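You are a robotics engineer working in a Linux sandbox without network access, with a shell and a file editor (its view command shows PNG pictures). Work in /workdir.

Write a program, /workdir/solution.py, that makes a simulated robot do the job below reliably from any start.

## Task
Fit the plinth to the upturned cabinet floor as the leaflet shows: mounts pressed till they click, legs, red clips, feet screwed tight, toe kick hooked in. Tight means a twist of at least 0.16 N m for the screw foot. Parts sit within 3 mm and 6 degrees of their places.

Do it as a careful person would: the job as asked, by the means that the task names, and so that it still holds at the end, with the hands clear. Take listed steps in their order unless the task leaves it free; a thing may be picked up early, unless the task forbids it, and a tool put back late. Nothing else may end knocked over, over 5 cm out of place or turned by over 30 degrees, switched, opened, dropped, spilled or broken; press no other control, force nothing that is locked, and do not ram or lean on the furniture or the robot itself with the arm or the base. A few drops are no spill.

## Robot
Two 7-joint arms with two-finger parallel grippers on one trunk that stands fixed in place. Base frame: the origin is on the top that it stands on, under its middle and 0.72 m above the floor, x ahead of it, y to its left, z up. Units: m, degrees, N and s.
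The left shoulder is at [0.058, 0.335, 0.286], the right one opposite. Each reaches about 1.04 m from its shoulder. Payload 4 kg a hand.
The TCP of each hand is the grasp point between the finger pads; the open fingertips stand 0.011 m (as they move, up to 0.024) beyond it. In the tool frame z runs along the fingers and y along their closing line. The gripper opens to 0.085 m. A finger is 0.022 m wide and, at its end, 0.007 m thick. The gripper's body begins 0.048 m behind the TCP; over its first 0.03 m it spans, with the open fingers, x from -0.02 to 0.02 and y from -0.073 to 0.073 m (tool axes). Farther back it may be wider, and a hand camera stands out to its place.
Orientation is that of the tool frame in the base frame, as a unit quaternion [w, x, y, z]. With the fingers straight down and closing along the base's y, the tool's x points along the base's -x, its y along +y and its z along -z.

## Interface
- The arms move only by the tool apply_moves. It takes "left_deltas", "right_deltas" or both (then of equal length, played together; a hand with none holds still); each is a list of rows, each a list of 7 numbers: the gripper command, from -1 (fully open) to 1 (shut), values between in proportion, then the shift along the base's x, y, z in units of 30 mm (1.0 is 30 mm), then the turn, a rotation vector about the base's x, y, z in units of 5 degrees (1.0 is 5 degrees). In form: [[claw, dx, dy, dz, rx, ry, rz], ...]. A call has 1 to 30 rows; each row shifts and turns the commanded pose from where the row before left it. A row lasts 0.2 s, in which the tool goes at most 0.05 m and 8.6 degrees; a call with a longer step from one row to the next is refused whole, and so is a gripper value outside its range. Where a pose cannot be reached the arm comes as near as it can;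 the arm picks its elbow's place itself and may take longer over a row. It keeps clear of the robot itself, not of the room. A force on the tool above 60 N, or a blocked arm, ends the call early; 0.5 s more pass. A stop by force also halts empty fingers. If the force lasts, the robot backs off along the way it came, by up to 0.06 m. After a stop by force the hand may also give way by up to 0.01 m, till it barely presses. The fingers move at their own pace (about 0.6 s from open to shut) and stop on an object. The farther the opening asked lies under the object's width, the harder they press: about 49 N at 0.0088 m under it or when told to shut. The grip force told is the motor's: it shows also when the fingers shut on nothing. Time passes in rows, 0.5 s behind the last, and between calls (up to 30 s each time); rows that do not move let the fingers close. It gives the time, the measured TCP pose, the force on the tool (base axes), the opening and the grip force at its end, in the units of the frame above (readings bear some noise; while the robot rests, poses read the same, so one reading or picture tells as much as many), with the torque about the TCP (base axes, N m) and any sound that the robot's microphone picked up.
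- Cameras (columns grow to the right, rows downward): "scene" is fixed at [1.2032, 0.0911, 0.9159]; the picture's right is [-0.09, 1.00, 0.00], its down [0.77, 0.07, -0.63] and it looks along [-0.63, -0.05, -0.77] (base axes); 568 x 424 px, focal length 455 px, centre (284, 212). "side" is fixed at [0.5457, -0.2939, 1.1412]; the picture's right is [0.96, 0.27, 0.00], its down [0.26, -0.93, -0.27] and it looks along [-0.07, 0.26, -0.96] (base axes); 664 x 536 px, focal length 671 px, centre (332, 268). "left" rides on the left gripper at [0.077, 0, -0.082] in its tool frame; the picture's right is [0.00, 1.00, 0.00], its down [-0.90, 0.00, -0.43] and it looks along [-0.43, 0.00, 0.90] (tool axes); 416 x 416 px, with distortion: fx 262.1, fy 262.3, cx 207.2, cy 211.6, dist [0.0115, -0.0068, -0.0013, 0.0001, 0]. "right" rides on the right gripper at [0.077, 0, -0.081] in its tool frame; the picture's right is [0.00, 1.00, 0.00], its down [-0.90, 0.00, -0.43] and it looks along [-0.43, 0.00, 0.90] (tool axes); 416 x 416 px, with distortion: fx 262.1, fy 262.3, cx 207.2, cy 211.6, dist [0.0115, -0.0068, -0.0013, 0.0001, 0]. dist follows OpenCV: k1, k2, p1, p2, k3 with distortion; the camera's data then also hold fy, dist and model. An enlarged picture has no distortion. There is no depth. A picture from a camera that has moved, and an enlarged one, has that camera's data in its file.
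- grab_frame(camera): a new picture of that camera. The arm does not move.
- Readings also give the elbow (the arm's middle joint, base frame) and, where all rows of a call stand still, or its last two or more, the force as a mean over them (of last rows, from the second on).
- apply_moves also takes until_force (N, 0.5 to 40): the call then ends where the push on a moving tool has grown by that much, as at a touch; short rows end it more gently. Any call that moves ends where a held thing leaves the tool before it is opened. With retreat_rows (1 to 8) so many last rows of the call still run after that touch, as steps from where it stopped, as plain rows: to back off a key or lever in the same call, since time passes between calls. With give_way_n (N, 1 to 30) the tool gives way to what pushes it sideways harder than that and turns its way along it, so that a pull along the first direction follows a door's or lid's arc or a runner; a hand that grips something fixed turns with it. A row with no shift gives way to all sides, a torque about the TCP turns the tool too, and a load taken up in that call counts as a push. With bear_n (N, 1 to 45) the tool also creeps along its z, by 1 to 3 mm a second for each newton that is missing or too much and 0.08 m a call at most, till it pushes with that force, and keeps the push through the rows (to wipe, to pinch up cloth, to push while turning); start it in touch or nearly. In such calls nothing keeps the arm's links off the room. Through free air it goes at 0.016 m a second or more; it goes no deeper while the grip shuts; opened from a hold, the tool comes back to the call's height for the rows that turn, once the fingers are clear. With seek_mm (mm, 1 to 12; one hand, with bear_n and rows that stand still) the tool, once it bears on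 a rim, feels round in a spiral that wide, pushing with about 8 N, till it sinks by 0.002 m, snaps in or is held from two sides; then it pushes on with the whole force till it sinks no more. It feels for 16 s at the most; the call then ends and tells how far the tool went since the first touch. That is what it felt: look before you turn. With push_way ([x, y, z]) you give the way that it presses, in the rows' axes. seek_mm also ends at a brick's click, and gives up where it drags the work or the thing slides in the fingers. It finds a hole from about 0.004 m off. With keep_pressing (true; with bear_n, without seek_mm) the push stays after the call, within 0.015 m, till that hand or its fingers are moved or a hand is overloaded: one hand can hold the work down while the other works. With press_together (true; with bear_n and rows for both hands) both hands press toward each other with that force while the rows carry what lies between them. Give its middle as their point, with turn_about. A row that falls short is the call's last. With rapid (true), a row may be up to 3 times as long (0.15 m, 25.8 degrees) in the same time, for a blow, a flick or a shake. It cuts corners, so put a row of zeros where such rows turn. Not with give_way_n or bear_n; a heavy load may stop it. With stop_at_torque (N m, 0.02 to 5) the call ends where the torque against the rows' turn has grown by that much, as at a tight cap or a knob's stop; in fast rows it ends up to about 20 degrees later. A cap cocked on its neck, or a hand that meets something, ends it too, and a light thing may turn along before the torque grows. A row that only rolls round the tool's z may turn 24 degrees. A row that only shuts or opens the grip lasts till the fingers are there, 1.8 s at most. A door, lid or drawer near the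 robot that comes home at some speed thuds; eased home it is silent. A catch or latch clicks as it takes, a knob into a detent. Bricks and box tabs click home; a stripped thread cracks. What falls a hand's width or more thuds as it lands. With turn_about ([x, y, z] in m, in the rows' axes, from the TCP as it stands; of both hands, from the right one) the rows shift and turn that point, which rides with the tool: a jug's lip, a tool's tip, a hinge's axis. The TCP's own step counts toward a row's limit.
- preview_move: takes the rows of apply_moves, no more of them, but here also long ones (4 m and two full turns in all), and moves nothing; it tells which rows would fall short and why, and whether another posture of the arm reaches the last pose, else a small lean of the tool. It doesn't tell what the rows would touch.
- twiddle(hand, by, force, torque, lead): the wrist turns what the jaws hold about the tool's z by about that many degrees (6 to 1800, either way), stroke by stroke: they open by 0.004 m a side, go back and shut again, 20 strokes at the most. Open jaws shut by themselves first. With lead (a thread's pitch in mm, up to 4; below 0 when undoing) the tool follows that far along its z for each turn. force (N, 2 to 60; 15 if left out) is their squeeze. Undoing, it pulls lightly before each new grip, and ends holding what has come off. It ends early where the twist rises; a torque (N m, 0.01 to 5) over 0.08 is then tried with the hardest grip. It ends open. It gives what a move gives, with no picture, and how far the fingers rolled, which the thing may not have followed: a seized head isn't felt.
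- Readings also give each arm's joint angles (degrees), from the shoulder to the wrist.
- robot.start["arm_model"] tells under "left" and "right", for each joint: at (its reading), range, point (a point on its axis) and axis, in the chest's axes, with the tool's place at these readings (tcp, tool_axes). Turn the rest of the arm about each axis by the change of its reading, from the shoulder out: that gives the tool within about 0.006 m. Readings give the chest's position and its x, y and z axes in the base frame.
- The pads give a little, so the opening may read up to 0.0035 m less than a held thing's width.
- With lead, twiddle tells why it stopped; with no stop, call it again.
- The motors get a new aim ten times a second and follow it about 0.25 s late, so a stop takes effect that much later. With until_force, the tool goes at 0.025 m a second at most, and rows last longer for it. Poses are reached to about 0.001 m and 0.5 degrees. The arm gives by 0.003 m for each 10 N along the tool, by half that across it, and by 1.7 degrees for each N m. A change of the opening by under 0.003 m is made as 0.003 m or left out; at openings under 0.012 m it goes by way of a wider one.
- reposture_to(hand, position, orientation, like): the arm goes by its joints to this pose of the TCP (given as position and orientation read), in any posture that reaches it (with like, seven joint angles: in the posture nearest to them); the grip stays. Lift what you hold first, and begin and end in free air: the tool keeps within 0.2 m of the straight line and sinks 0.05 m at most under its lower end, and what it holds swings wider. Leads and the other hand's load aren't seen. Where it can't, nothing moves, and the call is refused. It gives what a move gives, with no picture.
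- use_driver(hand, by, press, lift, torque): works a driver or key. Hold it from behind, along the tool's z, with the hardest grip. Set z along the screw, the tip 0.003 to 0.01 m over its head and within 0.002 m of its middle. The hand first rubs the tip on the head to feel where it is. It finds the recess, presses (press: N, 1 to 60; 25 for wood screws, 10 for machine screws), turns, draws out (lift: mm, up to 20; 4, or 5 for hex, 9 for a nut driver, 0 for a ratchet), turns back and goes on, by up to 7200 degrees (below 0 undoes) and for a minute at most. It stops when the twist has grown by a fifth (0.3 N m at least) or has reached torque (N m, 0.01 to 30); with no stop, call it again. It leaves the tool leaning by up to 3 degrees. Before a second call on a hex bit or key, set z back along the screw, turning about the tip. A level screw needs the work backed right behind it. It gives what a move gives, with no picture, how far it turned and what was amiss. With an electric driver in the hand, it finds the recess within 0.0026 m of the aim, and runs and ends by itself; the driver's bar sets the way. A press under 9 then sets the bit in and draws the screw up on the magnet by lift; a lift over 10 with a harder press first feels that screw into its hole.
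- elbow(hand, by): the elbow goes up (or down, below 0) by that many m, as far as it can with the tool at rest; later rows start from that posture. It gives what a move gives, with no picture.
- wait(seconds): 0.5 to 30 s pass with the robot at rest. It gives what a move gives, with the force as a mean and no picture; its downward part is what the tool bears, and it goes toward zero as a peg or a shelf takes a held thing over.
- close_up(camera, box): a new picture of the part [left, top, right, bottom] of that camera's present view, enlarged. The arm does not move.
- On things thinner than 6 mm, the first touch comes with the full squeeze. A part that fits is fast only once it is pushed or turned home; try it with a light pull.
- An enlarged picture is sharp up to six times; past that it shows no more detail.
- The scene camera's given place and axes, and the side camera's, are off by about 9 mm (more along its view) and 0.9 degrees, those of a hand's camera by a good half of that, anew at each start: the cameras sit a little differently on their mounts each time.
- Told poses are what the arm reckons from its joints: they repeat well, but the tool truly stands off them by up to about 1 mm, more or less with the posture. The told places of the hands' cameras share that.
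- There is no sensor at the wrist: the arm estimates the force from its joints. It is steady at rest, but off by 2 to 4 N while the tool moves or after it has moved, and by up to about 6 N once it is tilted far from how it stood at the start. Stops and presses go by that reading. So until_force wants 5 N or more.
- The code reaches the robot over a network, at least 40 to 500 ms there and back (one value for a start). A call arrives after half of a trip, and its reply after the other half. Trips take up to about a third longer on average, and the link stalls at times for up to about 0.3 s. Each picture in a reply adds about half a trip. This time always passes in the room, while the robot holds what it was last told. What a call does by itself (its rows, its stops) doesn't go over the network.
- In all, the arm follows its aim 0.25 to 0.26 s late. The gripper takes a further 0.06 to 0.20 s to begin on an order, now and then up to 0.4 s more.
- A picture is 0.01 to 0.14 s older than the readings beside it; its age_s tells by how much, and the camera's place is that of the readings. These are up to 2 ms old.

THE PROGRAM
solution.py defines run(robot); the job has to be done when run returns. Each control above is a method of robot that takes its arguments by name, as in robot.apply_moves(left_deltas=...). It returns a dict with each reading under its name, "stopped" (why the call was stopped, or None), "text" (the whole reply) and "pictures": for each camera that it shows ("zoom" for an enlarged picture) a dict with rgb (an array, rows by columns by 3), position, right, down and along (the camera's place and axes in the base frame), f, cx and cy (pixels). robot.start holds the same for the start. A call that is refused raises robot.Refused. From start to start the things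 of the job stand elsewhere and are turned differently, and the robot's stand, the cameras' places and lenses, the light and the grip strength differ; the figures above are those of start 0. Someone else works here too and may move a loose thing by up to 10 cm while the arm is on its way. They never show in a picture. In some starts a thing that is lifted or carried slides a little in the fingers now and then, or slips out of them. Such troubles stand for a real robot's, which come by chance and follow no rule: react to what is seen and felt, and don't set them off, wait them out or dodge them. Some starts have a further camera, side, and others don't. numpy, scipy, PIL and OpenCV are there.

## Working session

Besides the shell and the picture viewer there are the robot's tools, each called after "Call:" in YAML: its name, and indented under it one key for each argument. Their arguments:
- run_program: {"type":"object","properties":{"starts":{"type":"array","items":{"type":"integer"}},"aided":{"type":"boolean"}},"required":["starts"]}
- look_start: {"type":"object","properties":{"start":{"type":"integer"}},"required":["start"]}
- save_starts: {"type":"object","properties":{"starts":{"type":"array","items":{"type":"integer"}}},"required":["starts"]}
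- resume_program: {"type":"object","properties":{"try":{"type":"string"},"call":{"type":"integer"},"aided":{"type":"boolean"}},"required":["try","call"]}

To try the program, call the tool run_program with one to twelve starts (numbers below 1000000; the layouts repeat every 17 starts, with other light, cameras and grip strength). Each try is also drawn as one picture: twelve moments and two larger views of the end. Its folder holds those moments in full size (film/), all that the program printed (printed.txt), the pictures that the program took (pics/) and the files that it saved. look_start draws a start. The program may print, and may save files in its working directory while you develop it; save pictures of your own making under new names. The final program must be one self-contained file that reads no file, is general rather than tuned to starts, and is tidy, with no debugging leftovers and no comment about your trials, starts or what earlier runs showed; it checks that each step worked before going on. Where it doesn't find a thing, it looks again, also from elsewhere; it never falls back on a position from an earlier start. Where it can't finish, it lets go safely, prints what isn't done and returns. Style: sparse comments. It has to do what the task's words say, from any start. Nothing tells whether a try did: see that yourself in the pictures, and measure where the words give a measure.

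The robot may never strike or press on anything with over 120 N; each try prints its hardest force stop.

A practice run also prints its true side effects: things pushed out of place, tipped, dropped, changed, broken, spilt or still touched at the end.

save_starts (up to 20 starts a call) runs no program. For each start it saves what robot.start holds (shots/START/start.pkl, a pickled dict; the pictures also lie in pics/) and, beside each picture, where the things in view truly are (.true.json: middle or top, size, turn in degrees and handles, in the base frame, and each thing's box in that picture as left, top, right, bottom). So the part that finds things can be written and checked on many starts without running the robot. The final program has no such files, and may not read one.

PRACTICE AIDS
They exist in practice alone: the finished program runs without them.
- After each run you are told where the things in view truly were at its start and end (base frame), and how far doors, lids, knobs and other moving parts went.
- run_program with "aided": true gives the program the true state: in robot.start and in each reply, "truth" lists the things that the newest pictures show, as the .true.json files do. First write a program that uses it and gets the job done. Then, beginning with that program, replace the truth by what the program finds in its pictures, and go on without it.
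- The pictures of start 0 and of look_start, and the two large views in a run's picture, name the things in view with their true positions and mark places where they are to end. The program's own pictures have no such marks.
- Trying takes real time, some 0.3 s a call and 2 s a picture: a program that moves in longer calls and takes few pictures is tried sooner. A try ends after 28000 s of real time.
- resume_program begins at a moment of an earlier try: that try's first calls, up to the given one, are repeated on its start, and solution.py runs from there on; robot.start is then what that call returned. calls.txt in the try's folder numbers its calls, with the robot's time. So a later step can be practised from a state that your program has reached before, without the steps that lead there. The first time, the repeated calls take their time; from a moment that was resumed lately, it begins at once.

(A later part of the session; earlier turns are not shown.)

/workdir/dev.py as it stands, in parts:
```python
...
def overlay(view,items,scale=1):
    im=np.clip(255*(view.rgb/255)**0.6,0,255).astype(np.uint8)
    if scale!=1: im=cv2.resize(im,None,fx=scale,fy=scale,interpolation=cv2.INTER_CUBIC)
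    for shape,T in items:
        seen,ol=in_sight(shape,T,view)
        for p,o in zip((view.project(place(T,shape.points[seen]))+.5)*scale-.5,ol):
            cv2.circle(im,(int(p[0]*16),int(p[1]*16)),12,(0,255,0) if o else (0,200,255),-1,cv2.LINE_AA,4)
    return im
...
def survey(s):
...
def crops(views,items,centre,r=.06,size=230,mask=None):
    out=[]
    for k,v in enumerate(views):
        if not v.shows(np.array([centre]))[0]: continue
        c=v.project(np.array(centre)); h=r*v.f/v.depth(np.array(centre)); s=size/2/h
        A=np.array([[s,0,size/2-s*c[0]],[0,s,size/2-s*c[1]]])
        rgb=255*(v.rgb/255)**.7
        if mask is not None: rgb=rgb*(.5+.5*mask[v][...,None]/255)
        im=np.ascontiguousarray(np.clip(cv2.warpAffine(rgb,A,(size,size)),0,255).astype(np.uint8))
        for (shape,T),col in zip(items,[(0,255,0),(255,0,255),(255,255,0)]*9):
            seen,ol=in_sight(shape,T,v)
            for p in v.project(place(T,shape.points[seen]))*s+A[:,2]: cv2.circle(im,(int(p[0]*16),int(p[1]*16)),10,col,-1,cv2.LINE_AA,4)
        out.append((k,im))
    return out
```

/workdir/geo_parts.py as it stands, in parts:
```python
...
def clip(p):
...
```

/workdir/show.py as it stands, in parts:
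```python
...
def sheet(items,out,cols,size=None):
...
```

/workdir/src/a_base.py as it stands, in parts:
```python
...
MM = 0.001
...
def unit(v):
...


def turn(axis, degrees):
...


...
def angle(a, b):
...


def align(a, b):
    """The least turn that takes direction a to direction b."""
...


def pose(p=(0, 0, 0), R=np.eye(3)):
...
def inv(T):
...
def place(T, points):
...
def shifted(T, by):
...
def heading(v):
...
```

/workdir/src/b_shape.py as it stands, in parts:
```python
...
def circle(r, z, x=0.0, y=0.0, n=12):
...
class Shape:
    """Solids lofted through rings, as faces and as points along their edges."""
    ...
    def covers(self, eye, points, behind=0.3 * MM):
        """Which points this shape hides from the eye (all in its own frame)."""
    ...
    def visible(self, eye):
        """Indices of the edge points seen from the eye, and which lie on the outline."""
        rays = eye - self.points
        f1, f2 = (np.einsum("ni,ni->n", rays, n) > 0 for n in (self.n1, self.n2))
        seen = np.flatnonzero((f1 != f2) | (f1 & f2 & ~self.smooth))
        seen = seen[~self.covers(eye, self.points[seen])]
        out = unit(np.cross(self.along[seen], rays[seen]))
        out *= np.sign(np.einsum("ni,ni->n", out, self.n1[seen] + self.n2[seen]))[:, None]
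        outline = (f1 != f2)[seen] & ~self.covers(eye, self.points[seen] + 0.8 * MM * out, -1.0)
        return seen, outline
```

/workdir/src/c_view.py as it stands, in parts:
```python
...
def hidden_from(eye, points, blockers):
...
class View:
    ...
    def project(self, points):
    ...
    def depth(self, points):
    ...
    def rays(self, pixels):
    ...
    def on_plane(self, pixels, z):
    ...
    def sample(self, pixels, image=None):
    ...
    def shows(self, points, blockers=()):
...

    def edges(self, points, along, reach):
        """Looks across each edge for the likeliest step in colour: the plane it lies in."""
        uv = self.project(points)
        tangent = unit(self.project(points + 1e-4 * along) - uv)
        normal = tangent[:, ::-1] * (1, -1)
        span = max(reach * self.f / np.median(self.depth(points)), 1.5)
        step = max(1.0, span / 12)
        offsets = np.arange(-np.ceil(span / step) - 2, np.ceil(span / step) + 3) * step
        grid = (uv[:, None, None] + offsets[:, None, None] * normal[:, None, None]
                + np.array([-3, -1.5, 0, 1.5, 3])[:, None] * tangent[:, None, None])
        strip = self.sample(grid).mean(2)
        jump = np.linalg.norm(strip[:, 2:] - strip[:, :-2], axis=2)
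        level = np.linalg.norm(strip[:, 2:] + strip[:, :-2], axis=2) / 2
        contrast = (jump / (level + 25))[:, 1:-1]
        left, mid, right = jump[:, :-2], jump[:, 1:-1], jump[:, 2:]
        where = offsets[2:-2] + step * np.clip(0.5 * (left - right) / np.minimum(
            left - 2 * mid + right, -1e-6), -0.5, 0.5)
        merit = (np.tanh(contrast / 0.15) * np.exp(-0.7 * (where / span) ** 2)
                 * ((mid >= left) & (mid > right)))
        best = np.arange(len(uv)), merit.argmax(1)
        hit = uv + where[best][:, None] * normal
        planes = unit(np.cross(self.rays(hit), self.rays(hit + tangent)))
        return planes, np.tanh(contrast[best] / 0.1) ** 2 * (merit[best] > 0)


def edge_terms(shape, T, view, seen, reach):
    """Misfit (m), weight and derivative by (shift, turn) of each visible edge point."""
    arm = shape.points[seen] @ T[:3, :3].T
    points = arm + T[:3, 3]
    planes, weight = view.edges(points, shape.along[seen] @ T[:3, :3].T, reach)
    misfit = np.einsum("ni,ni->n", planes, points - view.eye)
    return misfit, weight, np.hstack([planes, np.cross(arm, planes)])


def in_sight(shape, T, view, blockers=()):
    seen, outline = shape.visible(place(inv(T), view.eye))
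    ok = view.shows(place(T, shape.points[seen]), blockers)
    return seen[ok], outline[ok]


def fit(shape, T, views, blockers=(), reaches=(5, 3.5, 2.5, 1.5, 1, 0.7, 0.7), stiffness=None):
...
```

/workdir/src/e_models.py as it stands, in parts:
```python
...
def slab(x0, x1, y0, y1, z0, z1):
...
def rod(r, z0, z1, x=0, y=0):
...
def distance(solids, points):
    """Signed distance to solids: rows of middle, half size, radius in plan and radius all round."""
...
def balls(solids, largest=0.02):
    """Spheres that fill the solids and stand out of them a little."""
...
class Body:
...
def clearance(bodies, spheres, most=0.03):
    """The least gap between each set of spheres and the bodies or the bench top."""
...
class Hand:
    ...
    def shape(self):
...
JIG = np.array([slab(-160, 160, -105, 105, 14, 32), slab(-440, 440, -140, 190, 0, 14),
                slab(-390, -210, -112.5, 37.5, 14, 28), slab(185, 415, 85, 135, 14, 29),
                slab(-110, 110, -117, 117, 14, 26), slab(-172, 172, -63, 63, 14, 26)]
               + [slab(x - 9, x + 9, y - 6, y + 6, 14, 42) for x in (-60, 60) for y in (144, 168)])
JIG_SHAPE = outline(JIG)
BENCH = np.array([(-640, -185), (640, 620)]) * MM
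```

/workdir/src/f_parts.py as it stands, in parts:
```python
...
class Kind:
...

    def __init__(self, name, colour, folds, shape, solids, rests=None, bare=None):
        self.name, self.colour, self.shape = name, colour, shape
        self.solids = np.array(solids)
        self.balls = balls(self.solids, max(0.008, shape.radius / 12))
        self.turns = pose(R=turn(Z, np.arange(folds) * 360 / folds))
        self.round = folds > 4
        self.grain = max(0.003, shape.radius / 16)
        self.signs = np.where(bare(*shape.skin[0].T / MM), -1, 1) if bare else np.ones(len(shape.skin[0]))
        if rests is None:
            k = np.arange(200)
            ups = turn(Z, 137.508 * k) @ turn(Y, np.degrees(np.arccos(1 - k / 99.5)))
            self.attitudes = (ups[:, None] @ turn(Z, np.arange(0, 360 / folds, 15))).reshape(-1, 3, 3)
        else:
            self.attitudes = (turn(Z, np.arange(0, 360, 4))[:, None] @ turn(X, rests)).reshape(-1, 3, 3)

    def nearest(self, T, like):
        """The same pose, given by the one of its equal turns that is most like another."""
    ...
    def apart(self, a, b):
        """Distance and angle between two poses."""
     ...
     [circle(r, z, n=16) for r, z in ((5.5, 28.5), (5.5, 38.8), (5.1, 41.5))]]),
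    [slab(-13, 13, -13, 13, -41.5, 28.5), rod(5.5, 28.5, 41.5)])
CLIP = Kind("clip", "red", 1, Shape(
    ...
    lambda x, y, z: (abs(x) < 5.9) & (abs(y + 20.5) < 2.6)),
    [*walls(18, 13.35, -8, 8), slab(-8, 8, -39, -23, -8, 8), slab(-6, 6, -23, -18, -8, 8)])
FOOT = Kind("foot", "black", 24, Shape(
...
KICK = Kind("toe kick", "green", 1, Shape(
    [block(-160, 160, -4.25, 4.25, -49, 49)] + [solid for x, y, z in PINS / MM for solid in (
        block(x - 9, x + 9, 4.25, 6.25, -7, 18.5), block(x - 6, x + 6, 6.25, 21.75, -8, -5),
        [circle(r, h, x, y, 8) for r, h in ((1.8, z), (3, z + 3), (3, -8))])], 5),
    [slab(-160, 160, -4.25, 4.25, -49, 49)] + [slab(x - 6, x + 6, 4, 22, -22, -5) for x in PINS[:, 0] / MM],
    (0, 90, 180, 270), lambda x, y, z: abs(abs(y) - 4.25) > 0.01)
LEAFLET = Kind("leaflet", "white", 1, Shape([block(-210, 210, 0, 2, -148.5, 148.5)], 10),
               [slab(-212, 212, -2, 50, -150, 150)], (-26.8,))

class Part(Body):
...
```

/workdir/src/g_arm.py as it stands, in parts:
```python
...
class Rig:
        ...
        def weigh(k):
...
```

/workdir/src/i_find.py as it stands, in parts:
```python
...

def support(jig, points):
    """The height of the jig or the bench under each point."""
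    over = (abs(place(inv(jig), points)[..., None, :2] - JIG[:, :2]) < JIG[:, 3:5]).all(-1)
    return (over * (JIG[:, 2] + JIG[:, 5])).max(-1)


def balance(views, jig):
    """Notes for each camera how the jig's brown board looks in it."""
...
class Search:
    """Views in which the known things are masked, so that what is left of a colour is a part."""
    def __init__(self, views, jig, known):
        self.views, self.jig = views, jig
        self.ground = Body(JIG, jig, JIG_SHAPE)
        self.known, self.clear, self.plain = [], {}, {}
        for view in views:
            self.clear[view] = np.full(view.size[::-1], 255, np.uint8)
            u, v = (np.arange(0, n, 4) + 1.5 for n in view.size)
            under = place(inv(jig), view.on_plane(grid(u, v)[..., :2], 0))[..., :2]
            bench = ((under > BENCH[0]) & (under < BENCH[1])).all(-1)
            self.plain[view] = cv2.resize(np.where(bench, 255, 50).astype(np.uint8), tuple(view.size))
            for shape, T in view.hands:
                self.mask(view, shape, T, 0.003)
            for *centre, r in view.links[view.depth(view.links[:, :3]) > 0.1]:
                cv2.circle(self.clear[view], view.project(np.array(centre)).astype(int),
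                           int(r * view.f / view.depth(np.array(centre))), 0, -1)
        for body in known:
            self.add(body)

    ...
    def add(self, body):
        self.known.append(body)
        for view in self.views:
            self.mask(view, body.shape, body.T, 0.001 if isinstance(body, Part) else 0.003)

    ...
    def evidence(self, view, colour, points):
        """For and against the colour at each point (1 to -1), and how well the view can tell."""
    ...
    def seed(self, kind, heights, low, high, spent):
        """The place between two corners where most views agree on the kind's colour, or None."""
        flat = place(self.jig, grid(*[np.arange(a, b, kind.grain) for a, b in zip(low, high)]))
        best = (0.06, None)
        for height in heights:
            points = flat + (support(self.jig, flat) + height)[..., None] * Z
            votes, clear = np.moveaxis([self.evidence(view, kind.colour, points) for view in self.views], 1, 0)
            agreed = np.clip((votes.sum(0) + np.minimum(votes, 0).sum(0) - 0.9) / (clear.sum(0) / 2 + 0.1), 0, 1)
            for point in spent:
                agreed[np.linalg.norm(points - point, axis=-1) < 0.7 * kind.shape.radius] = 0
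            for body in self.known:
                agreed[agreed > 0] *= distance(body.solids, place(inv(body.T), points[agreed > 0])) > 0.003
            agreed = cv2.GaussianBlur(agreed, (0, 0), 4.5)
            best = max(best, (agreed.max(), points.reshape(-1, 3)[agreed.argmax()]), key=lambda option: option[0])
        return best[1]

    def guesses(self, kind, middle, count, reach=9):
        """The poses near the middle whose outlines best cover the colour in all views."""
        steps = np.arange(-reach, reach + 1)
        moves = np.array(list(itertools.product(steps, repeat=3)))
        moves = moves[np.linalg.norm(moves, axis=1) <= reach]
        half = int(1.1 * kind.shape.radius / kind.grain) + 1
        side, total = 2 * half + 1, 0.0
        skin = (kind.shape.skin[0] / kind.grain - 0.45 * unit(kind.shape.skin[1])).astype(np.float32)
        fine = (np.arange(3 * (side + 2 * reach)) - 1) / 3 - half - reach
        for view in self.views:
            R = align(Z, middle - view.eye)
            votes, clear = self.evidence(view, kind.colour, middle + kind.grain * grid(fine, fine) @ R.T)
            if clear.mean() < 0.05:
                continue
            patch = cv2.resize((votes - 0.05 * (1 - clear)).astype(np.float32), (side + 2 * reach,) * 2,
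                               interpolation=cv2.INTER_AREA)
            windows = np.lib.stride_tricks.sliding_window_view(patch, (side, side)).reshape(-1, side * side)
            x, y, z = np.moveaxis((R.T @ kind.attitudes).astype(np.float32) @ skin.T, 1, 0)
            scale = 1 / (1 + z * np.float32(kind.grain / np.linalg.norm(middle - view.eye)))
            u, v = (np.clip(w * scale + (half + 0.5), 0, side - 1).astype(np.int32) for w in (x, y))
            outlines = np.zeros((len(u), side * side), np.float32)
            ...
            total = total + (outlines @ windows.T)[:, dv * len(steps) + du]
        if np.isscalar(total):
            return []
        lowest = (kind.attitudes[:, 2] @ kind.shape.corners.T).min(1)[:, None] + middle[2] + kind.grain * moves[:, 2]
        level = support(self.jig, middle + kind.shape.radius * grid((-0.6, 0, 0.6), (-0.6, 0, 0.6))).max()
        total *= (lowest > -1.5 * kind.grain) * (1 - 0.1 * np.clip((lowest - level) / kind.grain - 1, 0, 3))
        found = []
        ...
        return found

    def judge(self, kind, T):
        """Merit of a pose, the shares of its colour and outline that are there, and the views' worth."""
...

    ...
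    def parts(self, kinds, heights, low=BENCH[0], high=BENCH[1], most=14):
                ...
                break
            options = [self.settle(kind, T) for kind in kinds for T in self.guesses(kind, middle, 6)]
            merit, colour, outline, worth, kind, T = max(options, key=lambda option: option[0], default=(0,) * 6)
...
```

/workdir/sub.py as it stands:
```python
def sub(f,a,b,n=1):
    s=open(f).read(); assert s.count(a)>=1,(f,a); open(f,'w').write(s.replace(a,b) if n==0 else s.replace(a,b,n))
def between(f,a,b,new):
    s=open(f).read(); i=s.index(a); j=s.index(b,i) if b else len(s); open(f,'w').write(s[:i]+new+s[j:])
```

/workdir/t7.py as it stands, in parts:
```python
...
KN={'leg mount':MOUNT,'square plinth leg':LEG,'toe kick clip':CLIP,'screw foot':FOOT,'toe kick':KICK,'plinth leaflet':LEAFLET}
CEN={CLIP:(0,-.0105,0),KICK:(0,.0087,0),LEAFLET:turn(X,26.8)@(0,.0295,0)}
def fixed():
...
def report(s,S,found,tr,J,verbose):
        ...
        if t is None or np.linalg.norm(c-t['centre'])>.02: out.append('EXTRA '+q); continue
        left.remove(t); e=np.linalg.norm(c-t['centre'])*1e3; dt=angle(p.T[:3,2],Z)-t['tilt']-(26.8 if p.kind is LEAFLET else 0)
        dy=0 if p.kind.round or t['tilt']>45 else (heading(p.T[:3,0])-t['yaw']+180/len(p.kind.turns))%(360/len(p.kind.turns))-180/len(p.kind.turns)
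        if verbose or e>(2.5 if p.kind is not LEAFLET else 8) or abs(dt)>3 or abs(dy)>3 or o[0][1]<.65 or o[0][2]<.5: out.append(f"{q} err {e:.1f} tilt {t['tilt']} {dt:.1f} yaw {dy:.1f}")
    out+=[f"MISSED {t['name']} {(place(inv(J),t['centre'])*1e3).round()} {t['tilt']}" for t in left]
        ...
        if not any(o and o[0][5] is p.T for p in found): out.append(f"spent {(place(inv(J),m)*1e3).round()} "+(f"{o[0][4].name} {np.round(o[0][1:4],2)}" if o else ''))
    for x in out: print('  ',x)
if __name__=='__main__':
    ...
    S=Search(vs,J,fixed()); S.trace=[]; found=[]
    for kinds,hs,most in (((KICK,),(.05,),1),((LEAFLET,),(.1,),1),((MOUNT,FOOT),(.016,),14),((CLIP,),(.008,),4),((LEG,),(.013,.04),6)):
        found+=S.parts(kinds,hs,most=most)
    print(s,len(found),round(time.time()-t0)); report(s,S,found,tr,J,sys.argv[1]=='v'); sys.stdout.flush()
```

```bash
cd /workdir; python3 - <<'E'
from sub import *
sub('src/b_shape.py',"return seen, outline","return seen, out * outline[:, None]")
sub('src/b_shape.py','"""Indices of the edge points seen from the eye, and which lie on the outline."""','"""Indices of the edge points seen from the eye, and the way out for those on the outline."""')
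between('src/c_view.py','    def edges(self','' ,'''    def edges(self, points, along, reach):
        """Looks across each edge for the likeliest step in colour: how far aside, and how surely."""
        uv = self.project(points)
        tangent = unit(self.project(points + 1e-4 * along) - uv)
        normal = tangent[:, ::-1] * (1, -1)
        span = max(reach * self.f / np.median(self.depth(points)), 1.5)
        step = max(1.0, span / 12)
        offsets = np.arange(-np.ceil(span / step) - 2, np.ceil(span / step) + 3) * step
        grid = (uv[:, None, None] + offsets[:, None, None] * normal[:, None, None]
                + np.array([-3, -1.5, 0, 1.5, 3])[:, None] * tangent[:, None, None])
        strip = self.sample(grid).mean(2)
        jump = np.linalg.norm(strip[:, 2:] - strip[:, :-2], axis=2)
        level = np.linalg.norm(strip[:, 2:] + strip[:, :-2], axis=2) / 2
        contrast = (jump / (level + 25))[:, 1:-1]
        left, mid, right = jump[:, :-2], jump[:, 1:-1], jump[:, 2:]
        where = offsets[2:-2] + step * np.clip(0.5 * (left - right) / np.minimum(
            left - 2 * mid + right, -1e-6), -0.5, 0.5)
        merit = (np.tanh(contrast / 0.15) * np.exp(-0.7 * (where / span) ** 2)
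                 * ((mid >= left) & (mid > right)))
        best = np.arange(len(uv)), merit.argmax(1)
        hit = uv + where[best][:, None] * normal
        planes = unit(np.cross(self.rays(hit), self.rays(hit + tangent)))
        misfit = np.einsum("ni,ni->n", planes, points - self.eye)
        return planes, misfit, np.tanh(contrast[best] / 0.1) ** 2 * (merit[best] > 0)


def in_sight(shape, T, view, blockers=()):
    """The visible edge points, their directions, and the way out for those on the outline."""
    seen, out = shape.visible(place(inv(T), view.eye))
    points = place(T, shape.points[seen])
    ok = view.shows(points, blockers)
    return points[ok], shape.along[seen[ok]] @ T[:3, :3].T, out[ok] @ T[:3, :3].T


def sharp_edges(view, points, along, out, reach):
    planes, misfit, weight = view.edges(points, along, reach)
    return planes, misfit, weight * np.where(out.any(1), 1, 0.5) / (1 + (2.5 * misfit / reach) ** 2)


def fit(shape, T, views, blockers=(), reaches=(2.5, 1.5, 1.5, 1, 0.7), stiffness=None, finder=sharp_edges):
    """Pulls the shape's edges onto those of the pictures; stiffness (6 x 6) holds it near T."""
    moved = np.zeros(6)
    for reach in np.array(reaches) * MM:
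        H = np.diag([1e-2] * 3 + [1e-5] * 3)
        g = np.zeros(6)
        for view in views:
            points, along, out = in_sight(shape, T, view, blockers)
            if len(points) > 3:
                planes, misfit, weight = finder(view, points, along, out, reach)
                J = np.hstack([planes, np.cross(points - T[:3, 3], planes)])
                H, g = H + J.T @ (J * weight[:, None]), g + J.T @ (weight * misfit)
        if stiffness is not None:
            H, g = H + stiffness, g + stiffness @ moved
        step = -np.linalg.solve(H, g)
        moved += step
        T = pose(T[:3, 3] + step[:3], Rotation.from_rotvec(step[3:]).as_matrix() @ T[:3, :3])
    return T


def firm(shifts, turns, R=np.eye(3)):
    """The stiffness for a pose that is known to so many mm and degrees along and about R's axes."""
    axes = np.kron(np.eye(2), R)
    return axes @ np.diag((0.5 * MM / np.r_[np.multiply(shifts, MM), np.radians(turns)]) ** 2) @ axes.T
''')
sub('dev.py',"""            seen,ol=in_sight(shape,T,v)
            for p in v.project(place(T,shape.points[seen]))*s""","""            for p in v.project(in_sight(shape,T,v)[0])*s""")
sub('dev.py',"""        seen,ol=in_sight(shape,T,view)
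        for p,o in zip((view.project(place(T,shape.points[seen]))+.5)*scale-.5,ol):""","""        P,_,ol=in_sight(shape,T,view); ol=ol.any(1)
        for p,o in zip((view.project(P)+.5)*scale-.5,ol):""")
sub('src/f_parts.py',"(-26.8,))","(-30,))")
f='src/i_find.py'
sub(f,"def guesses(self, kind, middle, count, reach=9):",'''def nearest(self, kind, middle):
        """The few views that show most of what lies round the middle."""
        points = middle + kind.shape.radius * grid((-0.4, 0, 0.4), (-0.4, 0, 0.4)).reshape(-1, 3)
        worth = {view: self.evidence(view, kind.colour, points)[1].mean() / np.linalg.norm(middle - view.eye)
                 for view in self.views}
        return sorted((view for view in worth if worth[view] > 0.1), key=worth.get)[-5:]

    def guesses(self, kind, middle, views, count=6, reach=9):''')
sub(f,'''        for view in self.views:
            R = align(Z, middle - view.eye)''','''        for view in views:
            R = align(Z, middle - view.eye)''')
sub(f,'''            if clear.mean() < 0.05:
                continue
''','')
sub(f,'''        if np.isscalar(total):
            return []
''','')
between(f,"        total *= (lowest","    def judge",'''        total -= 0.1 * abs(total.max()) * np.clip((lowest - level) / kind.grain - 1, 0, 3)
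        total[lowest < -1.5 * kind.grain] = -np.inf
        found = []
        for k in np.argsort(-total.max(1))[:400]:
            T = pose(middle + kind.grain * moves[total[k].argmax()], kind.attitudes[k])
            if len(found) < count and all(kind.apart(T, other)[1] > 28 for other in found):
                found.append(T)
        return found

    def borders(self, colour, view, points, along, out, reach):
        """Looks across the outline for where the colour ends."""
        offsets = np.linspace(-reach, reach, 21)
        votes, _ = self.evidence(view, colour, points[:, None] + offsets[:, None] * out[:, None])
        inside = np.cumsum(votes - 0.5 * offsets / reach, 1)
        step = inside.argmax(1)
        sure = np.clip(2 * inside.max(1) - inside[:, -1] - 6, 0, 10) / 10
        return out, -(offsets[step] + reach / 20), sure * out.any(1) / (1 + (1.5 * offsets[step] / reach) ** 2)

''')
between(f,"    def judge",'','''    def judge(self, kind, T, views):
        """Merit of a pose, the shares of its colour and outline that are there, and the views' worth."""
        shape, (points, areas) = kind.shape, kind.shape.skin
        gain = seen = worth = edges = rim = rim_found = 0.0
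        for view in views:
            eye = place(inv(T), view.eye)
            shown = np.maximum(np.einsum("ni,ni->n", unit(eye - points), areas), 0)
            shown[shown > 0] *= ~shape.covers(eye, points[shown > 0])
            votes, clear = self.evidence(view, kind.colour, place(T, points))
            open_air = shown * ~hidden_from(view.eye, place(T, points), [(JIG_SHAPE, self.jig)])
            gain, seen = gain + open_air @ (votes * kind.signs), seen + open_air @ clear
            worth += open_air @ clear / shown.sum()
            some, along, out = in_sight(shape, T, view, self.blockers)
            if len(some) > 3:
                slack = kind.grain / 8 + 0.6 * view.depth(T[:3, 3]) / view.f
                _, misfit, weight = view.edges(some, along, 2 * slack)
                found = weight * np.exp(-(misfit / slack) ** 2)
                edges += (found - 0.25).sum() * shape.spacing * kind.grain / 2
                rim, rim_found = rim + out.any(1).sum(), rim_found + found[out.any(1)].sum()
        return gain + edges, gain / max(seen, 1e-9), rim_found / max(rim, 1), worth

    def gap(self, kind, T):
        """How far a pose floats over all that could bear it, or sinks into the board or the bench."""
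        points = place(T, kind.shape.corners)
        spheres = np.column_stack([points, np.zeros(len(points))])
        sunk = -distance(JIG[1:2], place(inv(self.jig), points)).min()
        return max(clearance(self.known + [self.ground], spheres), -points[:, 2].min(), 2 * sunk)

    def settle(self, kind, T, views):
        scale, stiffness = kind.grain / 0.003, None
        if kind is LEAFLET:
            T, stiffness = shifted(T, (0.134 - T[2, 3]) * Z), firm((100, 100, 0.05), (0.01, 0.01, 50))
        T = fit(kind.shape, T, views, self.blockers, np.multiply((10, 8, 6, 4, 3), scale), stiffness,
                functools.partial(self.borders, kind.colour))
        T = fit(kind.shape, T, views, self.blockers, np.multiply((2.5, 1.5, 1, 0.7), scale ** 0.7), stiffness)
        merit, colour, outline, worth = self.judge(kind, T, views)
        doubt = 0 if kind is LEAFLET else np.clip(self.gap(kind, T) / kind.grain - 1, 0, 5) / 10
        return merit - doubt * abs(merit), colour, outline, worth, kind, T

    def parts(self, kinds, heights, low=BENCH[0], high=(0.64, 0.4), most=14):
        """All parts of these kinds, which share a colour."""
        found, spent = [], []
        while len(found) < most and len(spent) < 6:
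            middle = self.seed(kinds[0], heights, low, high, spent)
            if middle is None:
                break
            views = self.nearest(kinds[0], middle)
            options = [self.settle(kind, T, views) for kind in kinds if views for T in self.guesses(kind, middle, views)]
            merit, colour, outline, worth, kind, T = max(options, key=lambda option: option[0], default=(0,) * 6)
            self.trace.append((middle, sorted(options, key=lambda option: -option[0])))
            if colour > (0.2 if kind is LEAFLET else 0.4) and outline > 0.4 and worth > 0.9:
                found.append(Part(kind, T))
                self.add(found[-1])
            else:
                spent.append(middle)
        return found


def easel(sheet):
    """The leaflet's stand, behind and under its sheet."""
    solids = np.array([slab(-212, 212, -76, 120, 0, 4), slab(-212, 212, 5, 120, 0, 130)])
    return Body(solids, pose(sheet[:3, 3] * (1, 1, 0), turn(Z, heading(sheet[:3, 0]))), outline(solids))
''')
sub('t7.py',"turn(X,26.8)@(0,.0295,0)","turn(X,30)@(0,.022,0)")
sub('t7.py',"(26.8 if","(30 if")
sub('t7.py',"        found+=S.parts(kinds,hs,most=most)","        found+=S.parts(kinds,hs,most=most)\n        if found and found[-1].kind is LEAFLET is kinds[0]: S.add(easel(found[-1].T))")
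sub('t7.py',"""    for x in out: print('  ',x)""","""    for x in out[:5]: print('  ',x)""")
sub('t7.py',"or o[0][1]<.65 or o[0][2]<.5","or o[0][1]<(.3 if p.kind is LEAFLET else .5) or o[0][2]<.5")
E
cat > all7.sh <<'E'
export OMP_NUM_THREADS=1 OPENBLAS_NUM_THREADS=1
(python3 t7.py q 0 1 2 3 4 5 6 7 > v/o1.txt &  python3 t7.py q 8 9 10 11 12 13 14 15 50 > v/o2.txt; wait) 2>&1; cat v/o1.txt v/o2.txt | cut -c1-130
E
python3 t7.py q 0 3 13
```

```text
0 15 26
   foot [-262.  140.   29.] col 0.60 out 0.65 w 5.0 rival 0.85 err 1.9 tilt 0 9.1 yaw 0.0
   MISSED toe kick [ -0. 163.  63.] 0
   spent [ 40. 150.  64.] toe kick [0.64 0.16 0.32]
3 16 26
   toe kick [  3. 147.  55.] col 0.75 out 0.62 w 4.4 rival 0.77 err 17.7 tilt 0 179.4 yaw 0.5
   mount [-227.  212.   15.] col 0.86 out 0.60 w 5.0 rival 0.81 err 1.4 tilt 30 -4.4 yaw 0.5
   spent [-115.  169.   54.] leg [-0.54  0.15  0.69]
13 15 26
   MISSED toe kick [  0. 163.  63.] 0
   spent [  9. 307.  50.] toe kick [0.21 0.31 1.6 ]
```

```bash
cd /workdir; python3 - <<'E'
from sub import *
f='src/i_find.py'
between(f,"    def nearest(self","    def guesses",'''    def nearest(self, kind, middle):
        """The few views that show most of the kind's colour round the middle."""
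        disc = kind.shape.radius * grid(*[np.linspace(-0.5, 0.5, 11)] * 2).reshape(-1, 3)
        worth = {view: np.maximum(self.evidence(view, kind.colour, middle + disc @ align(Z, middle - view.eye).T)[0], 0)
                 .mean() / np.sqrt(np.linalg.norm(middle - view.eye)) for view in self.views}
        return sorted((view for view in worth if worth[view] > 0.3 * max(worth.values())), key=worth.get)[-5:]

''')
between(f,"    def settle(self","    def parts",'''    def settle(self, kind, T, views):
        """The pose fitted to the colour and then to the edges, and its merit."""
        scale, stiffness = kind.grain / 0.003, None
        if kind is LEAFLET:
            T, stiffness = shifted(T, (0.134 - T[2, 3]) * Z), firm((100, 100, 0.05), (0.01, 0.01, 50))
        T = fit(kind.shape, T, views, self.blockers, np.multiply((10, 8, 6, 4, 3), scale), stiffness,
                functools.partial(self.borders, kind.colour))
        up = max((*T[:3, :3].T, *-T[:3, :3].T), key=lambda axis: axis[2])
        options = []
        for T in [T] + [pose(T[:3, 3], align(up, Z) @ T[:3, :3])] * bool(2 < angle(up, Z) < 20):
            T = fit(kind.shape, T, views, self.blockers, np.multiply((3, 2, 1.5, 1, 0.7), scale ** 0.7), stiffness)
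            merit = self.judge(kind, T, views)[0]
            doubt = 0 if kind is LEAFLET else np.clip(self.gap(kind, T) / kind.grain - 1, 0, 5) / 10
            options.append((merit - doubt * abs(merit), kind, T))
        return max(options, key=lambda option: option[0])

''')
between(f,"            merit, colour, outline, worth, kind, T = max","                found.append(Part",'''            _, kind, T = max(options, key=lambda option: option[0])
            _, colour, outline, worth = self.judge(kind, T, self.views)
            self.trace.append((middle, [(o[0], colour, outline, worth, *o[1:]) for o in sorted(options, key=lambda option: -option[0])]))
            if colour > (0.2 if kind is LEAFLET else 0.4) and outline > 0.4 and worth > 0.9:
''')
sub(f,"for kind in kinds if views for T","for kind in kinds for T")
sub('t7.py',"(((KICK,),(.05,),1),((LEAFLET,),(.1,),1),","(((LEAFLET,),(.1,),1),((KICK,),(.05,),1),")
E
bash all7.sh
```

```text
0 16 29
   toe kick [ -0. 163.  48.] col 0.70 out 0.58 w 6.4 rival 0.96 err 15.0 tilt 0 176.7 yaw 179.9
1 16 33
   toe kick [ -7. 198.  43.] col 0.83 out 0.56 w 7.0 rival 0.93 err 6.2 tilt 0 1.2 yaw -0.3
   spent [101. 193.  13.] leg [0.37 0.3  0.72]
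   spent [ 35. 196.  13.] leg [0.29 0.17 0.77]
2 16 34
   leaflet [-46. 361. 135.] col 0.37 out 0.42 w 3.2 rival 0.88 err 10.2 tilt 0 0.0 yaw 2.6
   toe kick [  0. 164.  56.] col 0.88 out 0.63 w 6.8 rival 1.00 err 7.5 tilt 0 0.9 yaw 0.0
   spent [-45. 394. 100.] leaflet [0.36 0.29 3.13]
   spent [134. 244.  13.] leg [0.82 0.38 1.27]
   spent [ 80. 247.  13.] leg [0.86 0.38 1.08]
3 15 32
   leg [281. 235.  14.] col 0.59 out 0.49 w 5.6 rival 0.86 err 1.5 tilt 90 -0.3 yaw 0.0
   MISSED toe kick [  0. 163.  63.] 0
   spent [ -2. 150.  64.] toe kick [0.62 0.38 6.8 ]
4 16 33
   toe kick [  0. 147.  60.] col 0.83 out 0.57 w 6.4 rival 0.83 err 17.1 tilt 0 1.1 yaw -179.9
5 16 33
   toe kick [ -0. 146.  60.] col 0.80 out 0.63 w 7.2 rival 0.72 err 17.7 tilt 0 1.6 yaw 179.9
   foot [291. 258.  14.] col 0.88 out 0.59 w 4.1 rival 0.56 err 2.4 tilt 180 -3.2 yaw 0.0
6 16 34
   toe kick [  0. 164.  54.] col 0.86 out 0.48 w 6.7 rival 0.98 err 8.9 tilt 0 1.4 yaw 0.0
7 16 32
   EXTRA leaflet [-11. 370. 134.] col 0.47 out 0.83 w 2.5 rival 0.67
   toe kick [  0. 164.  53.] col 0.82 out 0.53 w 7.6 rival 0.89 err 9.6 tilt 0 177.9 yaw -179.9
   leg [ 352. -166.   41.] col 0.48 out 0.76 w 5.9 rival 0.63 err 1.7 tilt 0 0.3 yaw -0.8
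8 16 32
   toe kick [  1. 147.  57.] col 0.77 out 0.54 w 7.4 rival 0.97 err 18.7 tilt 0 1.4 yaw -179.7
   spent [-118.  169.   54.] leg [-0.88  0.13  0.54]
9 16 31
   toe kick [  1. 146.  62.] col 0.84 out 0.66 w 7.0 rival 0.86 err 16.8 tilt 0 0.6 yaw -179.8
10 14 35
   toe kick [ -0. 164.  53.] col 0.78 out 0.49 w 7.2 rival 0.99 err 10.3 tilt 0 4.1 yaw 0.1
   MISSED square plinth leg [210. 111.  56.] 0
   MISSED square plinth leg [215. 153.  56.] 0
   spent [209. 112.  42.] leg [0.61 0.16 8.85]
   spent [218. 154.  54.] leg [0.58 0.14 8.89]
11 16 31
   EXTRA toe kick [  1. 145.  59.] col 0.68 out 0.49 w 6.7 rival 0.84
   leg [ 282. -169.   42.] col 0.47 out 0.71 w 6.6 rival 0.73 err 0.9 tilt 0 0.4 yaw -0.5
   MISSED toe kick [ -0. 164.  63.] 0
12 16 32
   toe kick [  1. 161.  58.] col 0.72 out 0.52 w 7.4 rival 0.97 err 5.8 tilt 0 1.4 yaw 1.5
13 15 30
   MISSED toe kick [  0. 163.  63.] 0
14 16 34
   toe kick [  0. 147.  56.] col 0.76 out 0.49 w 7.1 rival 0.93 err 17.8 tilt 0 2.4 yaw -179.7
   spent [119. 172.  54.] leg [-0.71  0.22  0.82]
15 16 33
   toe kick [ -0. 147.  61.] col 0.83 out 0.61 w 7.5 rival 0.86 err 16.8 tilt 0 0.5 yaw -179.9
   spent [-115.  169.   54.] leg [-0.61  0.15  1.07]
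50 16 33
   toe kick [ -0. 164.  51.] col 0.77 out 0.63 w 7.0 rival 1.00 err 12.0 tilt 0 0.5 yaw -0.0
   spent [119. 172.  54.] leg [-0.8   0.22  1.03]
```

```bash
cd /workdir; python3 - <<'E'
from sub import *
f='src/i_find.py'
between(f,"        found = []\n        for k in np.argsort","    def borders",'''        ranked = np.argsort(-total.max(1))
        tilts = np.digitize(angle(kind.attitudes[ranked, :, 2], Z), (12, 45, 80, 100, 168))
        found = []
        for k in [*ranked[np.unique(tilts, return_index=True)[1]], *ranked[:300]]:
            T = pose(middle + kind.grain * moves[total[k].argmax()], kind.attitudes[k])
            if len(found) < count and all(kind.apart(T, other)[1] > 25 for other in found):
                found.append(T)
        return found

''')
sub(f,"views, count=6, reach=9","views, count=9, reach=9")
between(f,"    def settle(self","    def parts",'''    def weigh(self, kind, T, views):
        merit = self.judge(kind, T, views)[0]
        doubt = 0 if kind is LEAFLET else np.clip(self.gap(kind, T) / kind.grain - 1, 0, 5) / 10
        return merit - doubt * abs(merit), kind, T

    def settle(self, kind, T, views):
        """The merit, kind and pose after fitting to the colour and then to the edges."""
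        scale, stiffness = kind.grain / 0.003, None
        if kind in (LEAFLET, KICK):
            level = np.median(support(self.jig, place(T, kind.balls[:, :3]))) if kind is KICK else 0.006
            T = shifted(T, (level - place(T, kind.shape.corners)[:, 2].min()) * Z)
            stiffness = firm((100, 100, 0.05), (0.02, 0.02, 50))
        T = fit(kind.shape, T, views, self.blockers, np.multiply((10, 8, 6, 4, 3), scale), stiffness,
                functools.partial(self.borders, kind.colour))
        up = max((*T[:3, :3].T, *-T[:3, :3].T), key=lambda axis: axis[2])
        starts = [T] + [pose(T[:3, 3], align(up, Z) @ T[:3, :3])] * bool(2 < angle(up, Z) < 20)
        reaches = np.multiply((3, 2, 1.5, 1, 0.7), scale ** 0.7)
        return best(self.weigh(kind, fit(kind.shape, T, views, self.blockers, reaches, stiffness), views) for T in starts)

    def identify(self, kinds, middle):
        views = self.nearest(kinds[0], middle)
        options = [self.settle(kind, T, views) for kind in kinds for T in self.guesses(kind, middle, views)]
        _, kind, T = best(options)
        options += [self.weigh(kind, fit(kind.shape, T @ twin, views, self.blockers), views) for twin in kind.twins]
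        self.options = options
        return best(options)[1:]

''')
between(f,"            views = self.nearest(kinds[0], middle)\n            options","            _, colour, outline, worth = self.judge",'''            kind, T = self.identify(kinds, middle)
            options = self.options
''')
sub(f,"        best = (0.06, None)","        options = [(0.06, None)]")
sub(f,'''            best = max(best, (agreed.max(), points.reshape(-1, 3)[agreed.argmax()]), key=lambda option: option[0])
        return best[1]''','''            options.append((agreed.max(), points.reshape(-1, 3)[agreed.argmax()]))
        return best(options)[1]''')
sub(f,"def support(jig",'''def best(options):
    return max(options, key=lambda option: option[0])


def support(jig''')
f='src/f_parts.py'
sub(f,"rests=None, bare=None):","twins=(), rests=None, bare=None):")
sub(f,"self.name, self.colour, self.shape = name, colour, shape","self.name, self.colour, self.shape, self.twins = name, colour, shape, twins")
sub(f,"rod(5.5, 28.5, 41.5)])","rod(5.5, 28.5, 41.5)], [pose((0, 0, z), turn(X, 180)) for z in (0, -0.013)])")
sub(f,"slab(-6, 6, -23, -18, -8, 8)])","slab(-6, 6, -23, -18, -8, 8)], [pose(R=turn(Y, 180))])")
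sub(f,"    (0, 90, 180, 270), lambda","    [pose(R=turn(axis, 180)) for axis in (X, Y, Z)], (0, 90, 180, 270), lambda")
sub(f,"(-30,))","rests=(-30,))")
E
bash all7.sh
```

```text
0 16 40
   toe kick [  0. 163.  63.] col 0.93 out 0.72 w 7.1 rival 0.96 err 0.6 tilt 0 179.7 yaw 179.9
1 16 47
   spent [ 38. 196.  13.] leg [0.36 0.14 1.04]
   spent [107. 196.  13.] leg [0.35 0.25 1.18]
   spent [-142.  196.   13.] leg [0.07 0.2  0.92]
   spent [ 68. 190.  40.] leg [0.37 0.2  0.83]
   spent [ 11. 193.  40.] leg [0.28 0.31 0.98]
2 15 42
   leaflet [-45. 359. 137.] col 0.38 out 0.44 w 3.3 rival 0.87 err 8.6 tilt 0 0.1 yaw 2.0
   MISSED toe kick [  1. 163.  63.] 0
   spent [-45. 394. 100.] leaflet [0.36 0.28 3.15]
   spent [-65. 150.  92.] toe kick [-0.08  0.22  6.85]
   spent [134. 244.  13.] leg [0.3  0.27 0.96]
3 16 41
   toe kick [ -0. 156.  62.] col 0.41 out 0.60 w 7.2 rival 1.00 err 7.1 tilt 0 179.8 yaw -179.9
   mount [-227.  212.   15.] col 0.78 out 0.64 w 5.7 rival 0.83 err 1.0 tilt 30 -3.2 yaw 0.3
   spent [-115.  172.   54.] leg [-0.94  0.12  1.36]
4 16 41
   toe kick [  1. 156.  62.] col 0.49 out 0.62 w 6.6 rival 1.00 err 7.2 tilt 0 0.3 yaw -0.2
5 16 42
   toe kick [ -4. 157.  62.] col 0.52 out 0.55 w 7.3 rival 1.00 err 7.8 tilt 0 0.3 yaw -0.1
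6 15 43
   MISSED toe kick [  1. 164.  63.] 0
   spent [ 40. 160.  64.] toe kick [0.6  0.39 7.28]
7 16 43
   EXTRA leaflet [-11. 370. 135.] col 0.48 out 0.85 w 2.5 rival 0.65
   toe kick [  0. 160.  61.] col 0.67 out 0.47 w 7.9 rival 0.99 err 4.0 tilt 0 179.7 yaw -178.6
   leg [ 352. -166.   41.] col 0.48 out 0.76 w 5.9 rival 0.64 err 1.7 tilt 0 0.3 yaw -0.8
8 16 41
   toe kick [  0. 156.  62.] col 0.41 out 0.49 w 7.6 rival 1.00 err 8.1 tilt 0 179.8 yaw 180.0
9 16 40
   toe kick [  3. 158.  63.] col 0.50 out 0.60 w 7.0 rival 0.91 err 5.7 tilt 0 177.1 yaw 179.8
10 16 40
   toe kick [ -0. 164.  63.] col 0.96 out 0.70 w 7.4 rival 0.98 err 0.5 tilt 0 179.7 yaw 180.0
11 15 39
   leg [ 282. -169.   42.] col 0.47 out 0.71 w 6.6 rival 0.73 err 0.9 tilt 0 0.4 yaw -0.5
   MISSED toe kick [ -0. 164.  63.] 0
   spent [-33. 150.  64.] toe kick [0.25 0.56 6.97]
12 16 41
   toe kick [  1. 159.  63.] col 0.64 out 0.54 w 7.7 rival 0.95 err 4.7 tilt 0 176.4 yaw -179.2
13 15 37
   MISSED toe kick [  0. 163.  63.] 0
14 16 42
   toe kick [ -1. 159.  60.] col 0.68 out 0.44 w 7.4 rival 0.97 err 4.9 tilt 0 0.3 yaw 1.2
15 16 43
   toe kick [ -0. 156.  62.] col 0.51 out 0.55 w 7.7 rival 1.00 err 7.0 tilt 0 0.3 yaw 0.2
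50 16 41
   toe kick [ -1. 160.  60.] col 0.68 out 0.42 w 7.4 rival 0.96 err 4.3 tilt 0 0.3 yaw 1.2
```

```bash
cd /workdir; cat > t8.py <<'E'
from t7 import *
out=[]
for s in (10,13):
  vs,tr,J=survey(s); balance(vs,J)
  S=Search(vs,J,fixed()); S.trace=[]
  t=next(t for t in tr if t['name']=='toe kick'); T=pose(t['centre'],turn(Z,t['yaw']))@pose(-np.array(CEN[KICK]))
  T=fit(KICK.shape,T,vs,S.blockers)
  for tw in [np.eye(4)]+KICK.twins: print(np.round(S.judge(KICK,T@tw,vs),4),np.round(S.judge(KICK,T@tw,S.nearest(KICK,T[:3,3])),4))
  print([vs.index(v) for v in S.nearest(KICK,T[:3,3])])
  o=[]
  for x in(-.115,.115):
    c=place(T,(x,.01,0)); o+=crops([v for v in vs if (v.eye-c)@T[:3,1]>0],[(KICK.shape,T)],c,.06,mask=S.clear)[:3]
  out+=o+[('',np.zeros((9,9,3),np.uint8))]*(6-len(o))
sheet(out,'v/a.png',6)
E
python3 t8.py
```

```text
[0.1257 0.9805 0.7367 8.3418] [0.088  0.9908 0.6717 4.2413]
[0.1106 0.8972 0.6733 8.3378] [0.0782 0.9067 0.6734 4.24  ]
[0.1212 0.9679 0.681  8.3527] [0.088  0.9908 0.6644 4.2412]
[0.1096 0.8735 0.6835 8.3407] [0.0765 0.8772 0.6561 4.2417]
[2, 9, 0, 3, 4]
[0.0894 0.9598 0.7562 7.6176] [0.0461 0.9709 0.73   2.5322]
[0.0769 0.8678 0.6433 7.622 ] [0.0405 0.8731 0.7301 2.531 ]
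[0.0856 0.951  0.6944 7.6078] [0.046  0.971  0.7145 2.5313]
[0.0765 0.8468 0.6518 7.6181] [0.0399 0.8569 0.7006 2.5298]
[7, 0, 3]
```

View /workdir/v/a.png

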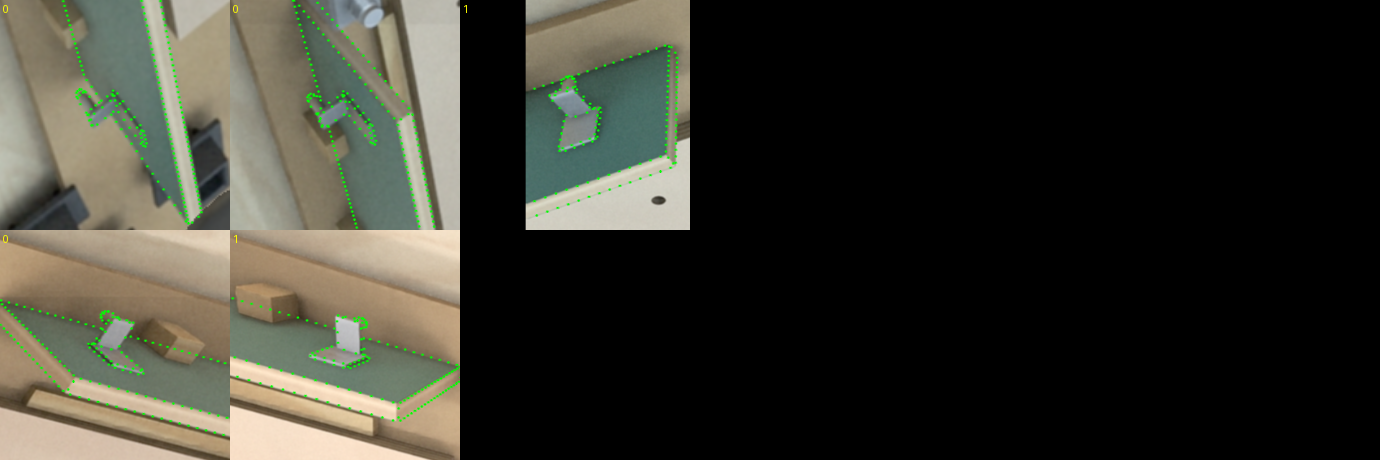

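```bash
cd /workdir; python3 - <<'E'
from sub import *
f='src/i_find.py'
between(f,"        _, kind, T = best(options)\n        options +=","    def parts",'''        _, kind, T = best(options)
        self.options = options
        for twins in kind.twins:
            options = [self.weigh(kind, fit(kind.shape, T @ twin, self.views, self.blockers), self.views)
                       for twin in (np.eye(4), *twins)]
            T = best(options)[2]
            self.options = options
        return kind, T

''')
sub(f,"np.arange(a, b, kind.grain) for","np.arange(a, b, 0.004) for")
sub(f,"(0, 0), 4.5)","(0, 0), 1100 * kind.grain)")
sub(f,"options = [(0.06, None)]","options = [(0.06 * 0.003 / kind.grain, None)]")
f='src/f_parts.py'
sub(f,"[pose((0, 0, z), turn(X, 180)) for z in (0, -0.013)])","[[pose((0, 0, z), turn(X, 180)) for z in (0, -0.013)]])")
sub(f,"[pose(R=turn(Y, 180))])","[[pose(R=turn(Y, 180))]])")
sub(f,"    [pose(R=turn(axis, 180)) for axis in (X, Y, Z)], (0, 90","    [NUDGES, NUDGES[:6], [pose(R=turn(axis, 180)) for axis in (X, Y, Z)]],\n    (0, 90")
sub(f,"rests=(-30,))","[NUDGES], (-30,))")
sub(f,"PINS = ","NUDGES = [pose((x * MM, y * MM, 0), turn(Z, a)) for x, y, a in (\n    (5, 0, 0), (-5, 0, 0), (0, 4, 1.5), (0, 4, -1.5), (0, -4, 1.5), (0, -4, -1.5), (0, 8, 0), (0, -8, 0))]\nPINS = ")
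E
bash all7.sh
```

```text
0 16 47
1 16 57
   spent [-76. 191.  16.] foot [-1.    0.26  1.05]
   spent [ 36. 195.  13.] leg [0.29 0.17 1.06]
   spent [108. 195.  13.] leg [0.37 0.34 1.12]
   spent [-96. 195.  13.] leg [-0.39  0.27  1.06]
   spent [-140.  195.   13.] leg [0.06 0.17 0.7 ]
2 17 50
   leaflet [-46. 362. 137.] col 0.38 out 0.40 w 3.2 rival 0.00 err 10.7 tilt 0 0.0 yaw 2.9
   EXTRA leg [122. 255.  14.] col 0.92 out 0.41 w 1.2 rival 0.97
   spent [ 44. 251.  13.] leg [0.99 0.44 0.42]
3 16 46
   spent [-228.  191.   16.] mount [-0.36  0.35  0.45]
4 16 46
5 16 45
   foot [291. 258.  14.] col 0.89 out 0.61 w 4.1 rival 0.54 err 2.4 tilt 180 -3.3 yaw 0.0
6 16 47
7 16 46
   EXTRA leaflet [-11. 369. 135.] col 0.48 out 0.84 w 2.5 rival 0.00
   leg [ 352. -166.   41.] col 0.48 out 0.76 w 5.9 rival 0.63 err 1.6 tilt 0 0.4 yaw -0.9
8 16 49
   spent [-308.  195.   13.] leg [-0.54  0.13  2.02]
9 16 46
10 16 46
11 16 47
   leg [ 282. -169.   41.] col 0.47 out 0.72 w 6.6 rival 0.65 err 1.2 tilt 0 0.2 yaw -0.5
12 16 44
13 16 43
14 16 46
15 16 46
50 16 46
```

```bash
cd /workdir
cat > t8.py <<'E'
from t7 import *
out=[]
for s in (9,7,3):
  vs,tr,J=survey(s); b=fixed()[0]
  out+=crops(vs,[(Shape([[circle(r,z,n=24) for r,z in((48,0),(48,60),(85,60),(85,110),(25,110),(25,300))]],6),np.eye(4))],np.array([0,0,.08]),.17,300)[:4]
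sheet(out[:12],'v/a.png',6)
vs,tr,J=survey(12); v=vs[0]
for uv in ((394,532),(660,640)):
  px=np.array([uv[0],uv[1]-492])*v.size[0]/660; print(place(inv(J),v.on_plane(px,.18)))
E
python3 t8.py
```

```text
[0.6078 0.4181 0.18  ]
[ 0.5864 -0.3433  0.18  ]
```

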